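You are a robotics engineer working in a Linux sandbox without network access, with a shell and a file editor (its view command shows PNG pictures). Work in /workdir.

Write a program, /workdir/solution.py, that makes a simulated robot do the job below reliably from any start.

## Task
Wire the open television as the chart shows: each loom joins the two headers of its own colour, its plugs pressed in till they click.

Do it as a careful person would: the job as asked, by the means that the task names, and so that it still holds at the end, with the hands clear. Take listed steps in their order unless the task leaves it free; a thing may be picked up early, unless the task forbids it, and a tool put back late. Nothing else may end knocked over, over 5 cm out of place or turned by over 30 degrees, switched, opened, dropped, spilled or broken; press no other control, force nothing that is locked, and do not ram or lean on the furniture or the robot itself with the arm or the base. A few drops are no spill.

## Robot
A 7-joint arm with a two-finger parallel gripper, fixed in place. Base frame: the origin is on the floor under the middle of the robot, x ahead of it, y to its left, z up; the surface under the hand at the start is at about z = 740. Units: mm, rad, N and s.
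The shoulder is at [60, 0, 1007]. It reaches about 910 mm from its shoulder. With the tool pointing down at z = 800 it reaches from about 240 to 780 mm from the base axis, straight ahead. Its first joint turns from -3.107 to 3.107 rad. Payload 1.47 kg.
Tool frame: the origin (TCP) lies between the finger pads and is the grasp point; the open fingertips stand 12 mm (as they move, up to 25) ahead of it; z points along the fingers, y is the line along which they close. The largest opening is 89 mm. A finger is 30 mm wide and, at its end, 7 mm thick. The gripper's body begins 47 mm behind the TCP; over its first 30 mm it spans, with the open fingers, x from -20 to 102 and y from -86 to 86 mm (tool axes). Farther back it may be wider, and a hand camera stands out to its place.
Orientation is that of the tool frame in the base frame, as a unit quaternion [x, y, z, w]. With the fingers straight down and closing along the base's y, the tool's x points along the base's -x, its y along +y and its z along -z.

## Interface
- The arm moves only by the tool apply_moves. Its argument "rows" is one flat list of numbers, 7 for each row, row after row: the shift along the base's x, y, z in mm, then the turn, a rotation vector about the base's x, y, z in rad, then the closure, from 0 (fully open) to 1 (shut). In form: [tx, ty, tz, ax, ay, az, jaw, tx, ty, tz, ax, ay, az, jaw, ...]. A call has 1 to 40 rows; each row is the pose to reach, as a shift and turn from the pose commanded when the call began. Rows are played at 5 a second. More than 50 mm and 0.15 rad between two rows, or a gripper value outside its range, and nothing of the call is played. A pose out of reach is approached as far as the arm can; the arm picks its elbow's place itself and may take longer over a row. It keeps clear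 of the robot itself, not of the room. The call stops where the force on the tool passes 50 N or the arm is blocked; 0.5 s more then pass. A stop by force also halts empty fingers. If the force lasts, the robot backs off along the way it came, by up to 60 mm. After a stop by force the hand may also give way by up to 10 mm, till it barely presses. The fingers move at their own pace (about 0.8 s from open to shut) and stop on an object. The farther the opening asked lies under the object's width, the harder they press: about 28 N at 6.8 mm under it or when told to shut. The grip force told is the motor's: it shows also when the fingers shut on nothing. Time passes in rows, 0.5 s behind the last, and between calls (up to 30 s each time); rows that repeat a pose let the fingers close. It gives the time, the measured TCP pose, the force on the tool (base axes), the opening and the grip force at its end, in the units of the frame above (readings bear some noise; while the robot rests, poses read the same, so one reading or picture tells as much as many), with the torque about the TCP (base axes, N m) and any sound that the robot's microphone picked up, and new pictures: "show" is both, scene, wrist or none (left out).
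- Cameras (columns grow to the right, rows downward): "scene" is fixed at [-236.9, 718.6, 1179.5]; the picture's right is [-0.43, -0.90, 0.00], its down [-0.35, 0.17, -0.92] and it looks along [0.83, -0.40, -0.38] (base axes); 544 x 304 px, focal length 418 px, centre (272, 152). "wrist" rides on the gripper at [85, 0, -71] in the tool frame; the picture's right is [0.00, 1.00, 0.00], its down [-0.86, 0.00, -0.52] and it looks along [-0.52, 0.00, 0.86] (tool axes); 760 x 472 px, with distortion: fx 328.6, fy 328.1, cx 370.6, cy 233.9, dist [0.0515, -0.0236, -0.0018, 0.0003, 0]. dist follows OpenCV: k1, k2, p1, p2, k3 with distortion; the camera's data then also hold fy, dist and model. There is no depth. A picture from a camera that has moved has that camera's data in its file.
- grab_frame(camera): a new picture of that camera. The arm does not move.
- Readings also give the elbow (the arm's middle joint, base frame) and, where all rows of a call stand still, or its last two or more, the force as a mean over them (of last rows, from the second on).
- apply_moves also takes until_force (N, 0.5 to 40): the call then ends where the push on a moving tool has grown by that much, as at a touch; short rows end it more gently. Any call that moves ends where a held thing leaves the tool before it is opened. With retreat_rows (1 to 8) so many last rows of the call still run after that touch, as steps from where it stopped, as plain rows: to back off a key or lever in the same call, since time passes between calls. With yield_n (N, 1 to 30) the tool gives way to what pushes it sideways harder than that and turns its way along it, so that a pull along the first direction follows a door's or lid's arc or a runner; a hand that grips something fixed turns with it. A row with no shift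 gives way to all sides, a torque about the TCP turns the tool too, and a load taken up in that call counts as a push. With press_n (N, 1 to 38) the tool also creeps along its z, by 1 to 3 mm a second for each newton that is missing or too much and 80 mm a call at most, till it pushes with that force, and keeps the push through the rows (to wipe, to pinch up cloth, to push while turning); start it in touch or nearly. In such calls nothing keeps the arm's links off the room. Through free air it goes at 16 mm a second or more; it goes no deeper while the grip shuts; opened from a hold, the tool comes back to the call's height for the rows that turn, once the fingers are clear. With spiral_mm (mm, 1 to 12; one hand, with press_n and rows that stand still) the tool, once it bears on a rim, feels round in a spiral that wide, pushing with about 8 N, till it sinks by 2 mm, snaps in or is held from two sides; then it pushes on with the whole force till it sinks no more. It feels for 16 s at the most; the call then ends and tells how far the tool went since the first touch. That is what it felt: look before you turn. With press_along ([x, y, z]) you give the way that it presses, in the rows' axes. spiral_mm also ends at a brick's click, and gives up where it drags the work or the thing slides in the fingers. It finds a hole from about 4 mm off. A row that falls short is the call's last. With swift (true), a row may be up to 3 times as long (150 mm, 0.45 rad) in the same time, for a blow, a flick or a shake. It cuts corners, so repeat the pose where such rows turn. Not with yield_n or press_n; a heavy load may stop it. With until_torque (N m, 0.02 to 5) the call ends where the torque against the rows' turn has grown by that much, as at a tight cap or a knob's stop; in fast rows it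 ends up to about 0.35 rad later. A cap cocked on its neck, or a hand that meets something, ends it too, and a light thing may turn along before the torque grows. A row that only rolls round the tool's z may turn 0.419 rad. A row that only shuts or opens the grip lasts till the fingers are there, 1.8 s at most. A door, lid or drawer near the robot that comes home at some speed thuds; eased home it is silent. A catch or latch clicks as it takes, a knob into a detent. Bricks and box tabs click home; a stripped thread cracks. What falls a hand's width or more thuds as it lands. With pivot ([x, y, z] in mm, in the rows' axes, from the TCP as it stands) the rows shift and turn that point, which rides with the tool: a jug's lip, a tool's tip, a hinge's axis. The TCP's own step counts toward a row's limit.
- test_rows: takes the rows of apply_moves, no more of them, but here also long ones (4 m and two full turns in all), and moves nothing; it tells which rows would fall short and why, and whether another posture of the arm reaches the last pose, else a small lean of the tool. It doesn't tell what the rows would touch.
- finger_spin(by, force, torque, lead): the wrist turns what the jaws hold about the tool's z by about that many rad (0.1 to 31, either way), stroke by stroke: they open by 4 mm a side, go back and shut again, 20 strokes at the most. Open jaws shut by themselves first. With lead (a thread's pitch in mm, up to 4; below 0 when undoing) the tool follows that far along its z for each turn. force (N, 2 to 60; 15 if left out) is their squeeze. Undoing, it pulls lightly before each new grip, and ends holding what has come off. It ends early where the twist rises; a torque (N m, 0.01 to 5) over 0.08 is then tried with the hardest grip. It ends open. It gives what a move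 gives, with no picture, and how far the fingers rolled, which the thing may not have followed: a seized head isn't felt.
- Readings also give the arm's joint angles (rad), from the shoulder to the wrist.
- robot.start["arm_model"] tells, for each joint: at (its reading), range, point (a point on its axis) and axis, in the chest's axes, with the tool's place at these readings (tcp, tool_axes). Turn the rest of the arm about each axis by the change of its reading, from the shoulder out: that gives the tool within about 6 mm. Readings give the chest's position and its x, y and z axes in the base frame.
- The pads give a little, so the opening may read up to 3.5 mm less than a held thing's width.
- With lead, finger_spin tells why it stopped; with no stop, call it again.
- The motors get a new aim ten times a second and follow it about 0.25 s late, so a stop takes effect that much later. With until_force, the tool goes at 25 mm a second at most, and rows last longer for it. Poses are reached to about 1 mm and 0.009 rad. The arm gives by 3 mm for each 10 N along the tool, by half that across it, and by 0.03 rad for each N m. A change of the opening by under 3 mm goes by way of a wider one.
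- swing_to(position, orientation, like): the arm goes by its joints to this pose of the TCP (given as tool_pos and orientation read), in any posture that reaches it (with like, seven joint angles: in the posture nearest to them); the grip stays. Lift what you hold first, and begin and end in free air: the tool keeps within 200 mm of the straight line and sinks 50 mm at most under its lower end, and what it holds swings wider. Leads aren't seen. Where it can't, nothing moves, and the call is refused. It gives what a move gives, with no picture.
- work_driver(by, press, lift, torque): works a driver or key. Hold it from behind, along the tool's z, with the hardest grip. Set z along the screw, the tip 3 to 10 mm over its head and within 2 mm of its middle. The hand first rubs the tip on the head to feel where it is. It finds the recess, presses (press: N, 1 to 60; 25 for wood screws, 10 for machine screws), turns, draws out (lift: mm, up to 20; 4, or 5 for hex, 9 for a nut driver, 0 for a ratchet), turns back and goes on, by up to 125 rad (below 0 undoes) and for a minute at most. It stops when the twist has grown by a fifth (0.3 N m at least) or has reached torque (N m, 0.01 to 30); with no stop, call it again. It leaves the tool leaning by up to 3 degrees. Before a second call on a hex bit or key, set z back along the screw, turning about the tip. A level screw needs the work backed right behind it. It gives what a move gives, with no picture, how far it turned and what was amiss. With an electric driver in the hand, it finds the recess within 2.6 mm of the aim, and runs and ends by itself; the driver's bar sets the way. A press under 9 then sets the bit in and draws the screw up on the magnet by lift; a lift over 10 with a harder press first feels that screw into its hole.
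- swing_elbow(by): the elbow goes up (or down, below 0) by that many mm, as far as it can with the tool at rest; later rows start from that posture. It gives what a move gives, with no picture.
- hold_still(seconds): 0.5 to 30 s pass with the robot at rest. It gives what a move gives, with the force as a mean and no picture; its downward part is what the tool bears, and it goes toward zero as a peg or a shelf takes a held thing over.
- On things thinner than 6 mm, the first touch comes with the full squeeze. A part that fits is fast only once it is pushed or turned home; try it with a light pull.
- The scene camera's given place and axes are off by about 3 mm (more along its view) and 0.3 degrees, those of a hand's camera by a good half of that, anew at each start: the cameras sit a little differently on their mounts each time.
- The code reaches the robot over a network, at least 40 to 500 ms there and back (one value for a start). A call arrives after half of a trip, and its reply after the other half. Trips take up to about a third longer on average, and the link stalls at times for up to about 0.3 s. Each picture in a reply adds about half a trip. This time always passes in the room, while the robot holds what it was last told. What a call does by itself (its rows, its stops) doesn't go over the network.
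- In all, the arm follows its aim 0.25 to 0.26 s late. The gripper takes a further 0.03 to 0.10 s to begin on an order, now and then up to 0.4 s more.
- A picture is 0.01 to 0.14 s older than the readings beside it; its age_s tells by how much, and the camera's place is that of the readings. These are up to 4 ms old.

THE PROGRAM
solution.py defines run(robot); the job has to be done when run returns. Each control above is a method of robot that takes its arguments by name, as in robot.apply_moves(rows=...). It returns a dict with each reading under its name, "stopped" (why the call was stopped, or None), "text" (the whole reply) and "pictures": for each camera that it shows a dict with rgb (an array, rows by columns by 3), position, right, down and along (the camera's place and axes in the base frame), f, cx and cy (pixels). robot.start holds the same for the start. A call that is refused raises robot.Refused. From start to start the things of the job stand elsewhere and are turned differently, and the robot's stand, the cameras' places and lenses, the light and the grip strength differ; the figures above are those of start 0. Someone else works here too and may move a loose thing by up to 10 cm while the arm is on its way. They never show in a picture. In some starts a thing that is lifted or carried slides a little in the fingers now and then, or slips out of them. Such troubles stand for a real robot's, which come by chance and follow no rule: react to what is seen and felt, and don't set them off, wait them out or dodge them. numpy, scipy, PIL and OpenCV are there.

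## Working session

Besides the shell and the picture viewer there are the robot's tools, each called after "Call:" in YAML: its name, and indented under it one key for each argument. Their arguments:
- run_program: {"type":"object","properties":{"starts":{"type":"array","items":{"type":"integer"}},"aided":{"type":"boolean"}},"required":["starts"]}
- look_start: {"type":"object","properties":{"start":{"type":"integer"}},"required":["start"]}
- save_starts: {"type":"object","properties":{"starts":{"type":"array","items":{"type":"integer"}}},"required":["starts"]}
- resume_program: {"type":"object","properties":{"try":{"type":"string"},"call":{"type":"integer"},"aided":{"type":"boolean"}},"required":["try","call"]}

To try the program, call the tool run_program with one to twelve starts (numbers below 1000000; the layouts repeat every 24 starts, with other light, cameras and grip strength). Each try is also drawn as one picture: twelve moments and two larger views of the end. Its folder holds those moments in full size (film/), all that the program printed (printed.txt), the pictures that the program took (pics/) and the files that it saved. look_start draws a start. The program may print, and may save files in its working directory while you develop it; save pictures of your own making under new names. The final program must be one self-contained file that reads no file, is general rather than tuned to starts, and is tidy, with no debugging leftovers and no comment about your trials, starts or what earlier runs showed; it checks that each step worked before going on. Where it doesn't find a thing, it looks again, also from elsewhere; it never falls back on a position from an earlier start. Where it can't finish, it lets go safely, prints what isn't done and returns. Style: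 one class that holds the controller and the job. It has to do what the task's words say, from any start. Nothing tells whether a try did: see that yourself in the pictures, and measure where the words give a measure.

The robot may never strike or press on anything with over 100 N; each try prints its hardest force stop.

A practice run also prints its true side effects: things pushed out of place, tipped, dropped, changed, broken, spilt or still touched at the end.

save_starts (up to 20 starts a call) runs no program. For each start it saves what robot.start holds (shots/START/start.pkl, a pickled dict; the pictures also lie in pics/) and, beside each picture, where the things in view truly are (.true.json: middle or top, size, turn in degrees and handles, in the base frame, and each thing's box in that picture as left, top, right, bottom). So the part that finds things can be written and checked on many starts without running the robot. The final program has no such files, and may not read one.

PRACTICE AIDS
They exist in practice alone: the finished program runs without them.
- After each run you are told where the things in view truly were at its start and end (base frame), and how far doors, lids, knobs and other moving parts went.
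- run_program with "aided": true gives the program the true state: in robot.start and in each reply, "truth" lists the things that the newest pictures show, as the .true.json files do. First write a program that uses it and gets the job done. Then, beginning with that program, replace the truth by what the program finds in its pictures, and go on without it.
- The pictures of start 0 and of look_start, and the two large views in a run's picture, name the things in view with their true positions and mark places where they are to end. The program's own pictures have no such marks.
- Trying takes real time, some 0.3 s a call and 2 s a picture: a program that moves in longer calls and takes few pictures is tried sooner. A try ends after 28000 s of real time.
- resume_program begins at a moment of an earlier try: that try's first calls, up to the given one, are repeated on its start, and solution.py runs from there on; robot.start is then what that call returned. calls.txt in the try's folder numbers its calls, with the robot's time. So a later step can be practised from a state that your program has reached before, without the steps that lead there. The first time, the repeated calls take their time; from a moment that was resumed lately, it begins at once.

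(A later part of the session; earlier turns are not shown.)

```bash
cd /workdir && cat src/10_head.py src/20_geom.py src/25_hand.py src/30_pic.py
```

```text
"""Wire the open television: plug each loom into the two headers of its own colour.

Lengths are in mm, angles in rad and poses are 4 x 4 matrices. Once the television is found, all is
told in the bench frame: its origin is on the table under the middle of the set, x runs along the
set's long side, y points to the chart and z up. In a plug's frame x runs along its width, the lead
leaves along y and the nose points along -z.
"""
import itertools
from collections import Counter
from types import SimpleNamespace

import cv2
import numpy as np
from scipy import ndimage
from scipy.optimize import least_squares
from scipy.spatial import cKDTree
from scipy.spatial.transform import Rotation

# The parts.
WIDTH = {"yellow": 14, "blue": 24, "white": 24, "orange": 18, "green": 14, "red": 14}
HEADERS = {
    "yellow": ((135, -12), (78, -94)),
    "blue": ((-12, 92), (52, 38)),
    "white": ((-52, -22), (40, -12)),
    "orange": ((130, 40), (0, -92)),
    "green": ((70, -52), (-78, -92)),
    "red": ((-140, 92), (-52, 34)),
}
LENGTH = {"yellow": 202, "blue": 191, "white": 191, "orange": 272, "green": 252, "red": 202}
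# For each colour: four hues in degrees between which it fades in and out, and its least saturation.
HUES = {"yellow": (35, 41, 56, 66, 0.55), "blue": (202, 212, 232, 245, 0.46), "orange": (8, 14, 24, 29, 0.6),
        "green": (105, 118, 145, 165, 0.35), "red": (-25, -10, 7, 13, 0.47)}
MAT_COLOUR, STEEL_WARMTH = np.array([0.39, 0.45, 0.51]), -0.075
LEAD_RADIUS, LEAD_STEP, LEAD_ROOT = 1.8, 4.0, np.array([0.0, 4.5, 6.0])
PLUG_WEIGHT, LEAD_WEIGHT = 2e-4, 5e-7  # of a plug and of 1 mm of lead, over the lead's bending stiffness
BODY, THICKNESS = np.array([0.0, 0.0, 3.0]), 9
TABLE_Z, MAT_Z, BOARD_Z, RIM_Z, SEAT_Z = 740.0, 7.0, 24.0, 33.0, 37.0
MAT, PLATE = (-450, 450, -160, 160), (-190, 190, -118, 118)
SET_CORNERS = ((-150, 150), (-100, 100), (RIM_Z,))
GREEN_BOARDS = ((20, 165, -66, 59), (-170, -100, 77, 107), (-52, 80, 77, 107), (-38, 38, -104, -80))
POWER_BOARD = (-166, -32, -55, 61)
TRANSFORMER, LABEL = (-126, -98, -6, 20), (-442, -358, -158, -136)
MAT_PARTS = (
    (*MAT, MAT_Z), *((x - 22, x + 22, side * y - 14, side * y + 14, 15) for side in (1, -1)
                     for x, y in ((-390, 104), (-320, 99), (-250, 99), (250, 104), (320, 129), (390, 139))),
)
SET_PARTS = (
    (*PLATE, 20), (*POWER_BOARD, BOARD_Z), *((*board, BOARD_Z) for board in GREEN_BOARDS),
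    (*TRANSFORMER, 40), (-146, -114, 35, 48, 40), (-116, -84, -44, -32, 40), (-150, -134, -29, -13, 40),
    (-162, -153, 30, 46, 34), (-156, -140, 1, 17, 31), (-98, -90, 39, 47, 34), (-90, -82, -3, 19, 34),
    (81, 107, -7, 18, 31), (128, 158, -59, -37, 31),
    (-168, -62, -109, -78, 24), (-163, -103, -105, -83, 31), (-139, -124, -101, -85, 37),
    (62, 168, -109, -78, 24), (103, 163, -105, -83, 31), (124, 139, -101, -85, 37),
    *((x - WIDTH[colour] / 2 - 1.5, x + WIDTH[colour] / 2 + 1.5, y - 6, y + 6, RIM_Z)
      for colour in HEADERS for x, y in HEADERS[colour]),
)
# The table, the chart that leans on it and the wall behind, in the table's own frame.
TABLE, WALL_Y = (-488, 488, -233, 233), 250.0
CHART_HALF, CHART_FOOT, CHART_SLOPE, CHART_TOP = 207.0, 169.0, 4.5, 330.0
# Where looms are sought: at the table's ends, then all over it from nearer.
ZONES = ((-480, -190, -200, 200), (190, 480, -200, 200), (-220, 220, -230, 0), (-220, 220, 0, 200),
         *((*xs, *ys) for xs in ((-490, -200), (200, 490)) for ys in ((-230, 10), (10, 250))),
         (0, 190, -110, 110), (-190, 0, -110, 110))
RELIEF_HALF, PATTERN_PATCH = (700, 400), ((0, 0, BOARD_Z), 190, 125, 0.5)

# The robot.
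SHOULDER = np.array([60.0, 0.0, 1007.0])
UPPER_ARM, FOREARM, WRIST_OFFSET, HAND_LENGTH = 297.7, 351.2, 76.0, 247.0
REACH = 643.0
TIP, STAND_OFF, HOVER = 25.0, 40.0, 40.0
FULL_OPENING = 89.0
TOUCH, TUG, PRESS = 3.5, 3.5, 21.0  # forces in N
ROUNDS, TRIES, TIME_LIMIT = 5, 10, 4000.0  # passes over the job, tries for a loom in each, seconds in all
DOWN = np.diag([1.0, -1.0, -1.0])
UP = np.array([0.0, 0.0, 1.0])


# ---------------------------------------------------------------------------------------- geometry

def unit(v):
    return v / np.maximum(np.linalg.norm(v, axis=-1, keepdims=True), 1e-9)


def dot(a, b):
    return (a * b).sum(-1)


def wrap(angle):
    return (angle + np.pi) % (2 * np.pi) - np.pi


def ramp(x, zero, one):
    return np.clip((x - zero) / (one - zero), 0, 1)


def grid(*axes):
    """All combinations of the values given, one in each row."""
    return np.stack(np.meshgrid(*axes, indexing="ij"), -1).reshape(-1, len(axes)).astype(float)


def rings(radii, count):
    """The level shift of zero, then so many shifts round each circle."""
    radius, angle = grid(radii, np.arange(count) * 2 * np.pi / count).T
    return np.vstack([np.zeros(3), np.column_stack([radius * np.cos(angle), radius * np.sin(angle), 0 * angle])])


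def rot(vector):
    vector = np.asarray(vector, float)
    return Rotation.from_rotvec(vector.reshape(-1, 3)).as_matrix().reshape(vector.shape + (3,))


def about(axis, angle):
    return rot(np.multiply.outer(angle, np.eye(3)["xyz".index(axis)]))


def rotvec(matrix):
    return Rotation.from_matrix(matrix.reshape(-1, 3, 3)).as_rotvec().reshape(matrix.shape[:-1])


def pose(turn=None, place=(0, 0, 0)):
    turn = np.eye(3) if turn is None else turn
    place = np.asarray(place, float)
    out = np.zeros(np.broadcast_shapes(turn.shape[:-2], place.shape[:-1]) + (4, 4))
    out[..., :3, :3], out[..., :3, 3], out[..., 3, 3] = turn, place, 1
    return out


def inverse(frame):
    return np.linalg.inv(frame)


def carry(frame, points):
    """Points given in a frame (or in each of many), told in the frame's parent."""
    points = np.asarray(points, float)
    place = frame[..., None, :3, 3] if points.ndim > 1 else frame[..., :3, 3]
    return points @ np.swapaxes(frame[..., :3, :3], -1, -2) + place


def shifted(frame, shift):
    return pose(place=shift) @ frame


def apart(frame, other):
    return np.linalg.norm(frame[..., :3, 3] - other[..., :3, 3], axis=-1)


def askew(frame, other):
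    return np.linalg.norm(rotvec(frame[..., :3, :3] @ np.swapaxes(other[..., :3, :3], -1, -2)), axis=-1)


def lean_of(tool):
    return np.arccos(np.clip(-tool[..., 2, 2], -1, 1))


def lean_and_heading(tool):
    """A tool's turn as a lean (rotation vector) that follows a turn about the vertical."""
    lean = unit(np.cross(-UP, tool[..., :3, 2])) * lean_of(tool)[..., None]
    level = rot(-lean) @ tool[..., :3, :3]
    return lean, np.arctan2(level[..., 1, 0], level[..., 0, 0])


def tool_turn(lean, heading):
    return rot(lean) @ about("z", heading) @ DOWN


def inside(points, box, margin=0.0):
    x, y = points[..., 0], points[..., 1]
    return (x > box[0] - margin) & (x < box[1] + margin) & (y > box[2] - margin) & (y < box[3] + margin)


def arm_posture(tool, shoulder):
    """With the elbow up: the distance from the shoulder to the wrist, and the last joint's angle."""
    along = tool[..., :3, 2]
    flange = tool[..., :3, 3] - HAND_LENGTH * along - shoulder
    forearm = flange
    for _ in range(3):
        offset = unit(forearm - dot(forearm, along)[..., None] * along)
        wrist = flange - WRIST_OFFSET * offset
        span, out = np.linalg.norm(wrist, axis=-1, keepdims=True), unit(wrist)
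        run = (span ** 2 + FOREARM ** 2 - UPPER_ARM ** 2) / (2 * span)
        rise = np.sqrt(np.maximum(FOREARM ** 2 - run ** 2, 0))
        forearm = run * out - rise * unit(UP - out[..., 2:] * out)
    across = tool[..., :3, 0]
    return span[..., 0], np.arctan2(dot(np.cross(offset, across), along), dot(offset, across))


def finger_sections(opening):
    """One finger as boxes in the tool frame: half width in x, then the spans in y and in z."""
    tip = np.interp(opening, (24, 40, 60, FULL_OPENING), (TIP, 24.0, 20.7, 12.3))
    pad = opening / 2
    return ((15, pad, pad + 7, tip - 21, tip), (15, pad, pad + 13, tip - 43, tip - 21),
            (19, pad, pad + 18, tip - 60, tip - 43), (19, pad, pad + 36, tip - 75, tip - 60))


def hand_points(opening):
    """Points on the underside of the fingers, the gripper's body and the camera (tool frame)."""
    parts = []
    for index, (half, inner, outer, _, front) in enumerate(finger_sections(opening)):
        across = np.linspace(-half, half, 3 if index else 11)
        parts += [grid(across, (-outer, outer) if index else (-outer, -inner, inner, outer), (front,))]
    parts += [grid((-20, 20), (-opening / 2 - 45, opening / 2 + 45), (-47,)),
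              grid((-42, 42), (-70, 70), (-80, -150)), grid((-60, 60), (-60, 60), (-250,)),
              grid((65, 102), (-25, 25), (-52,)), grid((116,), (-25, 25), (-80, -105))]
    return np.vstack(parts)


def fixed_heights(cells, mat, table, margin):
    """The heights of the fixed things at a grid of places, with a margin round the chart and the wall."""
    relief = np.zeros(cells.shape[:2], np.float32)
    for parts, places in ((MAT_PARTS, carry(inverse(mat), cells)), (SET_PARTS, cells)):
        for *box, height in parts:
            relief = np.maximum(relief, height * inside(places, box))
    x, y, _ = np.moveaxis(carry(inverse(table), cells), 2, 0)
    chart = np.clip((y + margin / 2 - CHART_FOOT) * CHART_SLOPE, 0, CHART_TOP) * (abs(x) < CHART_HALF + margin)
    return np.maximum(relief, np.where(y + margin > WALL_Y, 1000, chart)).astype(np.float32)


def height_at(relief, points):
    """What a map of heights, in cells of 1 mm, tells under each point."""
    cell = np.clip(np.rint(points[..., :2]).astype(int) + RELIEF_HALF, 0, 2 * np.array(RELIEF_HALF))
    return relief[cell[..., 1], cell[..., 0]]


def clearance(relief, tools, points):
    """For each tool pose, how high the lowest of the given tool points stands over the relief."""
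    placed = carry(tools, points)
    return (placed[..., 2] - height_at(relief, placed)).min(-1)


# ---------------------------------------------------------------------------------------- pictures

def make_view(picture, frame):
    """A picture freed of its lens's distortion, with its camera's pose told in the given frame."""
    lens = np.array([[picture["f"], 0, picture["cx"]],
                     [0, picture.get("fy", picture["f"]), picture["cy"]], [0, 0, 1]], float)
    rgb = np.asarray(picture["rgb"], np.float32)
    maps = cv2.initUndistortRectifyMap(lens, np.array(picture.get("dist", np.zeros(5)), float), None,
                                       lens, rgb.shape[1::-1], cv2.CV_32FC1)
    rgb = cv2.remap(rgb, *maps, cv2.INTER_CUBIC, borderMode=cv2.BORDER_REPLICATE)
    seen = cv2.remap(np.ones(rgb.shape[:2], np.float32), *maps, cv2.INTER_NEAREST)
    axes = np.array([picture["right"], picture["down"], picture["along"]], float).T
    given = pose(Rotation.from_matrix(axes).as_matrix(), picture["position"])
    return SimpleNamespace(rgb=np.clip(cv2.GaussianBlur(rgb, (0, 0), 0.5), 0, 255), seen=seen,
                           lens=lens, camera=inverse(frame) @ given)


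def project(view, points):
    local = (points - view.camera[:3, 3]) @ (view.camera[:3, :3] @ view.lens.T)
    return local[..., :2] / np.maximum(local[..., 2:], 1e-3)


def sample(image, pixels):
    """An image's values at any array of pixel places; zero outside it."""
    flat = np.clip(pixels, -9, 9999).reshape(-1, 2).astype(np.float32)
    block = np.zeros((-(-len(flat) // 1024) * 1024, 2), np.float32)
    block[:len(flat)] = flat
    values = cv2.remap(image, block.reshape(-1, 1024, 2), None, cv2.INTER_LINEAR)
    return values.reshape((-1,) + image.shape[2:])[:len(flat)].reshape(pixels.shape[:-1] + image.shape[2:])


def showing(views, place):
    """Those of the views in which a place and its near surroundings lie."""
    near = place + grid(*[(-7, 7)] * 3)
    return [view for view in views if sample(view.seen, project(view, near)).mean() > 0.8]


def level_patch(centre, half_x, half_y, step):
    """A level grid of points round a centre; rows follow y and columns x."""
    nx, ny = round(half_x / step), round(half_y / step)
    x, y = np.meshgrid(np.arange(-nx, nx + 1) * step, np.arange(-ny, ny + 1) * step)
    return np.stack([x, y, 0 * x], -1) + np.asarray(centre, float)


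def hsv(rgb):
    return cv2.split(cv2.cvtColor(rgb.astype(np.float32) / 255, cv2.COLOR_RGB2HSV))


def find_set(views, centre, span, step, headings):
    """The television's pose that best explains the green and orange boards in view, and how well."""
    floor = level_patch((*centre, BOARD_Z), span + 240, span + 240, step)
    found, weight = 0, 0
    for view in views:
        hue, sat, val = hsv(view.rgb)
        green = ramp(abs(hue - 112), 45, 30) * ramp(sat, 0.2, 0.4) * ramp(val, 0.08, 0.15)
        orange = ramp(abs(hue - 30), 16, 10) * ramp(sat, 0.55, 0.72) * ramp(val, 0.15, 0.25)
        pixels = project(view, floor)
        seen = sample(view.seen, pixels)[..., None]
        found = found + sample(np.dstack([green, orange]), pixels) * seen
        weight = weight + seen
    found = (found / np.maximum(weight, 1)).astype(np.float32)
    window = level_patch((0, 0, 0), 240, 240, step)
    best = (-1.0, None)
    for heading in headings:
        local = window @ about("z", heading)
        body = inside(local, (-200, 200, -130, 130))
        parts = sum(inside(local, box) for box in GREEN_BOARDS), inside(local, POWER_BOARD)
        model = np.dstack([part / part.sum() - (body > part) / (body > part).sum() for part in parts])
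        score = cv2.matchTemplate(found, (model * (0.7, 0.3)).astype(np.float32), cv2.TM_CCORR)
        row, column = np.array(np.unravel_index(score.argmax(), score.shape)) + len(window) // 2
        if score.max() > best[0]:
            best = score.max(), pose(about("z", heading), (*floor[row, column, :2], 0))
    return best


def find_table(views):
    """The table's pose at which the warm colour of its wood ends all along its outline."""
    x, y = TABLE[1::2]
    right = np.array([(x, -y, 0), (x, y, 0), (CHART_HALF, y, 0), (CHART_HALF, CHART_FOOT + 2, 0)])
    corners = np.vstack([right, right[::-1] * (-1, 1, 1), right[:1]])
    sides = [np.linspace(a, b, 2 + int(np.linalg.norm(b - a) / 25))[1:-1] for a, b in zip(corners, corners[1:])]
    inward = np.vstack([0 * side + unit(np.cross(UP, side[1] - side[0])) for side in sides])
    best = np.zeros(3)
    for span, band in ((48, 8), (9, 3), (2, 2)):
        trials = best + grid(*[np.linspace(-span, span, 13)] * 3)
        frames, score = pose(about("z", trials[:, 2] / 800), trials * (1, 1, 0)), 0
        bands = [carry(frames, np.vstack(sides) + side * band / 2 * inward) for side in (1, -1)]
        for view in views:
            warmth = cv2.blur(np.log((view.rgb[..., 0] + 10) / (view.rgb[..., 2] + 10)), (band, band))
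            within, without = (sample(np.dstack([warmth, view.seen]), project(view, points)) for points in bands)
            score += (np.clip(within - without, -0.1, 0.8)[..., 0] * ((within * without)[..., 1] > 0.99)).sum(1)
        best = trials[score.argmax()]
    return frames[score.argmax()]


def rim_match(view, colour, place, span, step):
    """How well a header's rim fits the view for each shift of its place; None if it is out of sight."""
    half_x, half_y = WIDTH[colour] / 2 + 3, 7.5
    model = level_patch((0, 0, 0), half_x, half_y, step)
    extra = round(span / step) * step
    pixels = project(view, level_patch((*place, RIM_Z), *(model[-1, -1, :2] + extra), step))
    if sample(view.seen, project(view, model + (*place, RIM_Z))).min() < 0.9:
        return None
    patch = np.log(sample(view.rgb, pixels) + 15)
    x, y = abs(model[..., 0]) - WIDTH[colour] / 2, abs(model[..., 1])
    inner, outer = np.maximum(x + 1.8, y - 2.8), np.maximum(x - 1.05, y - 5.55)
    score = 0
    for depth, sign in ((inner, 1), (outer, -1)):
        step_up = sign * depth * np.exp(-(depth / max(0.6, 1.5 * step)) ** 2)
        ends = x + 4.6 > y
        for side in (ends & (model[..., 0] > 0), ends & (model[..., 0] < 0),
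                     ~ends & (model[..., 1] > 0), ~ends & (model[..., 1] < 0)):
            high, low = np.maximum(step_up, 0) * side, np.maximum(-step_up, 0) * side
            kernel = (high / high.sum() - low / low.sum()).astype(np.float32)
            jump = np.array([cv2.matchTemplate(layer, kernel, cv2.TM_CCORR) for layer in cv2.split(patch)])
            size = jump.mean(0) if sign > 0 else np.sqrt((jump ** 2).mean(0))
            score = score + size / (abs(size) + 0.2) / 8
    return score


def peak(score, step):
    """The shift (x, y) at which a square map of scores is highest."""
    return (np.array(np.unravel_index(score.argmax(), score.shape))[::-1] - len(score) // 2) * step
```

```bash
cd /workdir && cat src/60_ctrl.py src/65_know.py
```

```text
# ----------------------------------------------------------------------------------------- the job

class TelevisionWirer:
    """Drives the arm and its hand camera, and wires the set loom by loom."""

    def __init__(self, robot):
        self.robot = robot
        self.reply = robot.start
        self.opening = FULL_OPENING
        self.random = np.random.default_rng(0)
        self.bench = pose(place=(0, 0, TABLE_Z))
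        self.mount = make_view(robot.start["pictures"]["wrist"], self.tool_in_base).camera
        self.furnish(pose(), pose(), 30)
        self.balance, self.pattern = np.ones(3), None
        self.heard, self.views, self.snags = "", [], 0
        self.missed_picks, self.missed_seats, self.missed_sides, self.bad_places = [], [], [], []
        self.looms, self.seated, self.daring = {}, {colour: {} for colour in WIDTH}, Counter()

    # ------------------------------------------------------------------------------------ moving

    @property
    def tool_in_base(self):
        return pose(Rotation.from_quat(self.reply["orientation"]).as_matrix(), self.reply["tool_pos"])

    @property
    def tool(self):
        return inverse(self.bench) @ self.tool_in_base

    @property
    def shoulder(self):
        return carry(inverse(self.bench), SHOULDER)

    def reachable(self, tools, slack=0.0):
        span, _ = arm_posture(tools, self.shoulder)
        ends = carry(self.bench @ tools, [(0, 0, TIP), (110, 0, -80)])
        return (span < REACH - slack) & (span > 230) & (np.linalg.norm(ends[..., :2], axis=-1).min(-1) > 230)

    def wrist_now(self):
        """The last joint's angle as arm_posture tells it, on the side of its stop where it truly is."""
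        joint = self.reply["joint angles"][6]
        return joint + wrap(arm_posture(self.tool, self.shoulder)[1] - joint)

    def turn_between(self, start, goal, wrist):
        """The turn about the vertical from pose to pose that keeps the last joint off its stop."""
        before, after = (arm_posture(tool, self.shoulder)[1] for tool in (start, goal))
        roll = np.where(abs(wrap(after - before)) < 0.12, wrap(after - before), after - wrist)
        return wrap(lean_and_heading(goal)[1] - lean_and_heading(start)[1] + roll) - roll

    def note(self, reply):
        self.reply = reply
        self.heard += str(reply.get("heard") or "")

    def play(self, tools, show="none", **options):
        """Go through the poses, a row for each; False if the arm stopped on the way."""
        for first in range(0, len(tools), 40):
            now, aims = self.tool_in_base, self.bench @ np.asarray(tools[first:first + 40])
            rows = np.column_stack([aims[:, :3, 3] - now[:3, 3], rotvec(aims[:, :3, :3] @ now[:3, :3].T),
                                    np.full(len(aims), 1 - self.opening / FULL_OPENING)])
            self.note(self.robot.apply_moves(rows=rows.ravel().tolist(),
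                                             show=show if first + 40 >= len(tools) else "none", **options))
            if self.reply["stopped"] or "out of reach" in self.reply["text"]:
                return False
        return True

    def blend(self, start, goal, turn, shares):
        """Poses between two poses, with the given turn about the vertical in all."""
        (lean, heading), (last_lean, _) = lean_and_heading(start), lean_and_heading(goal)
        return pose(tool_turn(lean + np.outer(shares, last_lean - lean), heading + shares * turn),
                    start[:3, 3] + np.outer(shares, goal[:3, 3] - start[:3, 3]))

    def paced(self, path, step, angle):
        """Rows along a path that begins at the tool, none longer than the step or the angle."""
        turns = rotvec(path[1:, :3, :3] @ np.swapaxes(path[:-1, :3, :3], 1, 2))
        shifts = np.diff(path[:, :3, 3], axis=0)
        spent = np.cumsum(np.r_[0, np.maximum(np.linalg.norm(shifts, axis=1) / step,
                                              np.linalg.norm(turns, axis=1) / angle) + 1e-6])
        marks = np.interp(np.linspace(0, spent[-1], int(spent[-1]) + 2)[1:], spent, np.arange(len(path)))
        index = np.minimum(marks.astype(int), len(path) - 2)
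        share = (marks - index)[:, None]
        return pose(rot(turns[index] * share) @ path[index, :3, :3], path[index, :3, 3] + shifts[index] * share)

    def move(self, *goals, step=25.0, rest=0, **options):
        """Go straight through nearby poses, and stay for some rows at the last."""
        rows = list(self.paced(np.array([self.tool, *goals]), step, 0.12))
        return self.play(rows + rows[-1:] * rest, **options)

    def free_path(self, start, goal, turn):
        """A path between two poses in free air, bowed as far as the chart and the reach ask."""
        shares = np.linspace(0, 1, 41)
        straight = self.blend(start, goal, turn, shares)
        bow = np.minimum(np.minimum(shares, 1 - shares) * 5, 1)[:, None]
        inward = unit((self.shoulder - straight[20, :3, 3]) * (1, 1, 0))
        bows = grid((0, 20, 50, 100, -50, -100), (0, -30, -80), (0, 30, 80))
        bows = np.outer(bows[:, 0], inward) + bows * (0, 1, 1)
        paths = shifted(straight, bows[:, None] * bow)
        room = clearance(self.relief, paths, hand_points(self.reply["opening"]))
        wanted = min(room[0, 0], room[0, -1], 30) - 2
        faults = 10 * (room < wanted).sum(1) + (~self.reachable(paths, -3)).sum(1)
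        return paths[np.argmin(faults + np.linalg.norm(bows, axis=1) / 300)]

    def travel(self, goal, show="none"):
        """Take the empty hand through free air to a pose."""
        for _ in range(3):
            if abs(self.reply["joint angles"][6] - self.wrist_now()) > 0.25:
                self.raise_elbow()
            path = self.free_path(self.tool, goal, self.turn_between(self.tool, goal, self.wrist_now()))
            rows = list(self.paced(path, 60, 0.28))
            if self.play(rows + rows[-1:] * (1 if show == "none" else 4), show, swift=True):
                return True
            self.raise_elbow()
        return False

    def raise_elbow(self):
        """Bring an elbow that has wandered sideways back over the arm, with the tool at rest."""
        joints = self.reply["joint angles"]
        flange = carry(self.tool_in_base, (0, 0, -HAND_LENGTH)) - SHOULDER
        like = (np.arctan2(flange[1], flange[0]), joints[1], 0, joints[3], 0, joints[5], self.wrist_now())
        try:
            self.note(self.robot.swing_to(position=list(self.reply["tool_pos"]), like=[float(q) for q in like],
                                          orientation=list(self.reply["orientation"])))
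        except self.robot.Refused:
            pass

    # ----------------------------------------------------------------------------------- looking

    def view(self):
        """The hand camera's picture from the pose that the tool has now."""
        pictures = self.reply.get("pictures") or {}
        if "wrist" not in pictures:
            pictures = self.robot.grab_frame(camera="wrist")["pictures"]
        view = make_view(pictures["wrist"], self.bench)
        view.tool, view.camera = self.tool_in_base, self.mount
        for half, inner, outer, back, front in finger_sections(self.reply["opening"]):
            for side in (1, -1):
                box = grid((-half - 1, half + 1), (side * (inner - 0.3), side * (outer + 1)), (back, front + 1))
                cv2.fillConvexPoly(view.seen, cv2.convexHull(np.rint(project(view, box)).astype(np.int32)), 0)
        self.register(view)
        return view

    def register(self, view):
        view.camera = inverse(self.bench) @ view.tool @ self.mount
        develop(view, self.balance, self.table)

    def viewpoint(self, points, distance, others, wrist=None):
        """A nearby tool pose that shows the points, from another side than the other views do."""
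        count, target = 2500, (points.min(0) + points.max(0)) / 2
        draw = self.random.uniform
        lean = self.random.normal(0, 0.22, (count, 3)) * (1, 1, 0)
        turn = tool_turn(lean, draw(-np.pi, np.pi, count))
        sight = unit(np.column_stack([draw(-0.6, 0.6, count), draw(-0.5, 0.05, count), np.ones(count)]))
        local = carry(self.mount, sight * distance * draw(0.9, 1.25, (count, 1)))
        tools = pose(turn, target - np.einsum("nij,nj->ni", turn, local))
        hand = hand_points(FULL_OPENING)
        _, joint = arm_posture(tools, self.shoulder)
        good = (self.reachable(tools, 8) & (abs(joint) < 2.8) & (clearance(self.relief, tools, hand) > 45)
                & (carry(tools, hand)[..., 2].min(1) > 65))
        cameras = tools @ self.mount
        local = carry(inverse(cameras), points)
        across, down = local[..., 0] / local[..., 2], local[..., 1] / local[..., 2]
        shown = (abs(across) < 1.02) & (down > -0.64) & (down < np.where(abs(across) < 0.33, 0.6, 0.14))
        offset = cameras[:, :3, 3] - target
        side = unit(offset)
        cost = (30 * (1 - shown.mean(1)) + 12 * abs(np.arccos(side[:, 2]) - 0.47)
                + 4 * np.linalg.norm(offset, axis=1) / distance + 1.5 * np.linalg.norm(lean, axis=1)
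                + abs(joint - (self.wrist_now() if wrist is None else wrist))
                + np.linalg.norm(tools[:, :3, 3] - self.tool[:3, 3], axis=1) / 250)
        for view in others:
            cost += 14 * np.maximum(0.78 - np.arccos(np.clip(side @ unit(view.camera[:3, 3] - target), -1, 1)), 0)
        return tools[good][cost[good].argmin()] if good.any() else None

    def look(self, points, distance, count, others=(), wrist=None):
        """Take more views of the points, each from its own side."""
        views = self.views = list(others)
        self.opening = FULL_OPENING
        for attempt in range(count + 3):
            goal = self.viewpoint(np.atleast_2d(points), distance, views[-3:], wrist)
            if goal is None:
                distance *= 1.3
            elif self.travel(goal, "wrist"):
                views.append(self.view())
            if len(views) == len(others) + count:
                break
        if self.pattern is not None and len(views) > 1:
            self.follow_set(views)
        return views

    # ------------------------------------------------------------------------- finding the set

    def furnish(self, mat, table, margin=12):
        """Adopt these poses of the mat and the table."""
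        strips = np.array_split(level_patch((0, 0, 0), *RELIEF_HALF, 1), 10)
        relief = np.vstack([fixed_heights(strip, mat, table, margin) for strip in strips])
        self.mat, self.table = mat, table
        self.relief, self.ground = cv2.dilate(relief, np.ones((3, 3))), cv2.erode(relief, np.ones((5, 5)))

    def locate_set(self):
        """Find the television, and the table under it."""
        floor = pose(place=(0, 0, TABLE_Z))
        for _ in range(6):
            views = [make_view(picture, floor) for picture in self.reply["pictures"].values()]
            score, frame = find_set(views, (200, 0), 700, 6, np.radians(np.arange(0, 360, 5)))
            if score > 0.35:
                self.bench = floor @ frame
                views = self.look(grid(*SET_CORNERS), 260, 1)
                for wrist in np.sign(self.wrist_now()) * np.array([1.3, 0, -1.3]):
                    views = self.look(grid(*SET_CORNERS), 240, 1, views, wrist)
                if len(views) > 2 and self.fit_set(views):
                    for end in (1, -1):
                        views = self.look(grid((220 * end, 500 * end), (-230, 0, 260), (0,)), 320, 1, views)
                    self.furnish(pose(), find_table(views))
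                    places = level_patch(*PATTERN_PATCH)
                    flat = height_at(cv2.dilate(self.ground, np.ones((15, 15))), places) == BOARD_Z
                    self.pattern = board_pattern(views, pose())[0] * flat
                    return True
            self.move(self.tool @ pose(about("z", -0.8 * np.sign(self.wrist_now())), (0, 0, -20)), show="both")
        return False

    def fit_set(self, views):
        """Fit the bench frame and the hand camera's mount to the headers; False if they don't fit."""
        bench = self.bench @ find_set(views, (0, 0), 60, 2, np.radians(np.arange(-5, 5.1, 1)))[1]
        mount = self.mount
        headers = [(colour, np.array(place)) for colour in HEADERS for place in HEADERS[colour]]

        def adopt(x):
            self.bench = bench @ pose(about("z", x[3] / 100), x[:3])
            self.mount = mount @ pose(rot(x[7:] / 300), x[4:7])
            for view in views:
                view.camera = inverse(self.bench) @ view.tool @ self.mount

        def misfit(x):
            adopt(x)
            return np.r_[np.concatenate([project(view, place) - pixel for view, place, pixel in marks]),
                         0.3 * x[2], 0.2 * x[4:]]

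        x = np.zeros(10)
        for span, step in ((8, 0.4), (2, 0.2), (1, 0.1)):
            adopt(x)
            marks = []
            for view, (colour, place) in itertools.product(views, headers):
                score = rim_match(view, colour, place, span, step)
                if score is not None and score.max() > 0.25:
                    marks.append((view, np.r_[place, RIM_Z], project(view, np.r_[place + peak(score, step), RIM_Z])))
            if len(marks) < 16:
                break
            x = least_squares(misfit, x, loss="soft_l1", f_scale=0.3).x
        if len(marks) >= 16 and np.median(abs(misfit(x))) < 0.6:
            self.balance = MAT_COLOUR / mat_colour(views)
            return True
        adopt(np.zeros(10))
        return False

    def follow_set(self, views):
        """Keep the bench frame on the television, which stands loose, if the views show enough of it."""
        if board_pattern(views, pose())[1][self.pattern != 0].mean() < 0.35:
            return
        frame, match = match_pattern(self.pattern, views, pose())
        if match < 0.35:
            rough = find_set(views, (0, 0), 140, 2, np.radians(np.arange(-40, 41, 2)))[1]
            frame, match = match_pattern(self.pattern, views, rough)
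        if match >= 0.35 and abs(carry(frame - pose(), grid(*SET_CORNERS))).max() > 0.6:
            self.bench = self.bench @ frame
            self.furnish(inverse(frame) @ self.mat, inverse(frame) @ self.table)
            for view in views:
                self.register(view)

    # ------------------------------------------------------------------------- knowing the looms

    def loom_points(self, colour):
        loom = self.looms[colour]
        return np.vstack([loom.lead] + [plug_points(colour, plug) for plug in loom.ends])

    def find(self, colour, views, points=None, margin=90):
        """A loom as the views show it, sought round the points or else round where it was."""
        points = self.loom_points(colour) if points is None else points
        box = np.column_stack([points.min(0) - margin, points.max(0) + margin]).ravel()[:4]
        return find_loom(views, colour, box, list(self.seated[colour].values()), self.ground, self.random)

    def search(self):
        """Look over the table, part by part, till the places of all looms are known."""
        def trust(loom):
            return loom.score + loom.likely if loom else 0.8

        for zone in ZONES:
            wanted = [colour for colour in WIDTH if not self.seated[colour] and trust(self.looms.get(colour)) < 2.2]
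            if not wanted:
                break
            points = grid(zone[:2], np.linspace(*zone[2:], 3), (10,))
            self.look(points, min(0.62 * np.linalg.norm(np.ptp(points, axis=0)), 300), 3)
            for colour in wanted:
                loom = self.find(colour, self.views, points, 45)
                if trust(loom) > trust(self.looms.get(colour)):
                    self.looms[colour] = loom

    def study(self, colour):
        """Look closely at a loom and its neighbours; it is forgotten if it isn't seen near where it was."""
        views, points = [], self.loom_points(colour)
        for count in (3, 2, 3)[:2 + (colour in self.unfinished())]:
            distance = np.clip(0.75 * np.linalg.norm(np.ptp(points, axis=0)) + 70, 160 if views else 190, 300)
            views = self.views = self.look(points, distance, count, views)[-5:]
            loom = self.find(colour, views)
            if loom is None or loom.sure and (len(views) > 3 or not loom.unclear):
                break
            if loom.sure:
                points = np.vstack([plug_points(colour, plug) for plug in loom.unclear])
            else:
                points = np.vstack([self.loom_points(colour), loom.lead[well_seen(loom.support)]]
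                                   + [plug_points(colour, plug) for plug in loom.plugs])
        self.looms[colour] = loom or self.looms[colour]
        points = self.loom_points(colour)
        for other in sorted(set(WIDTH) - {colour}):
            near = other in self.looms and cKDTree(points).query(self.loom_points(other))[0].min() < 45
            if near or not self.seated[other]:
                seen = self.find(other, views) if near else self.find(other, views, points, 50)
                if seen and seen.sure and seen.score > (min(self.looms[other].score, 1.3) if near else 1.3):
                    self.looms[other] = seen
        if not self.seated[colour] and not (loom and loom.likely):
            del self.looms[colour]

    def obstacles(self, own, held=None):
        """Hard points (all plugs but the held one, and the roots of seated leads) and soft ones (other leads)."""
        hard, soft = [np.empty((0, 3))], [np.empty((0, 3))]
        for colour, loom in self.looms.items():
            seats = list(self.seated[colour].values())
            hard += [plug_points(colour, plug) for plug in loom.plugs + seats if plug is not held]
            hard += [root - LEAD_RADIUS * UP for root in (loom.lead[:5], loom.lead[-5:])[:len(seats)]]
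            soft += [loom.lead] * (colour != own)
        return np.vstack(hard), np.vstack(soft)

    def burden(self, colour):
        """How many other loose looms lie across a loom or over its headers."""
        def spine(loom):
            return np.vstack([loom.lead, (loom.lead[1:] + loom.lead[:-1]) / 2]
                             + [carry(plug, grid(np.arange(-6, 7, 2), (0, 3), (3,))) for plug in loom.ends])

        points = np.vstack([spine(self.looms[colour])]
                           + [level_patch((*place, BOARD_Z), 16, 8, 2).reshape(-1, 3) for place in HEADERS[colour]])
        count = 0
        for other in set(self.looms) & set(self.unfinished()) - {colour}:
            above = spine(self.looms[other])[:, None] - points
            count += (ramp(np.linalg.norm(above[..., :2], axis=2), 2.5, 1.2) * ramp(above[..., 2], 0, 2.5)).max()
        return count

    def touching(self, colour):
        """The other loose looms that lie against a loom, and may come along when it is lifted."""
        near = cKDTree(self.loom_points(colour)[:, :2])
        return [other for other in self.looms if other != colour and not self.seated[other]
                and near.query(self.loom_points(other)[:, :2])[0].min() < 7]

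    def seat_signs(self, colour, seat):
        """How well the last views show a plug in its seat, and how well they show that header's empty rim."""
        views = showing(self.views, seat[:3, 3])
        rims = [rim_match(view, colour, seat[:2, 3], 1, 0.2) for view in views]
        return (np.mean([plug_support(view, colour, seat[None], 0.6)[0] for view in views] or [0]),
                np.mean([rim for rim in rims if rim is not None] or [0], 0).max())

    def has_left(self, colour, seat):
        """Look closely at a header: True if it is empty or its plug lies loose by it."""
        views = self.look(carry(seat, grid(*[(-10, 10)] * 3)), 170, 3)
        there, empty = self.seat_signs(colour, seat)
        plug = fit_plug(views, colour, any_turn(seat[:3, 3] + 4 * UP, self.random), self.ground, self.random)
        return empty > 0.47 or plug.score > max(there + 0.35, 0.55) and apart(plug.pose, seat) > 4

    def inspect(self):
        """Make sure that the plugs that clicked are still in their headers; False if one has come out."""
        self.look(grid(*SET_CORNERS), 240, 3)
        seats = [(colour, header, seat) for colour in WIDTH for header, seat in self.seated[colour].items()]
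        signs = [self.seat_signs(colour, seat) for colour, _, seat in seats]
        gone = [(colour, header) for (colour, header, seat), (there, empty) in zip(seats, signs)
                if (there < 0.22 or empty > 0.42) and self.has_left(colour, seat)]
        for colour, header in gone:
            del self.seated[colour][header]
        return not gone
```

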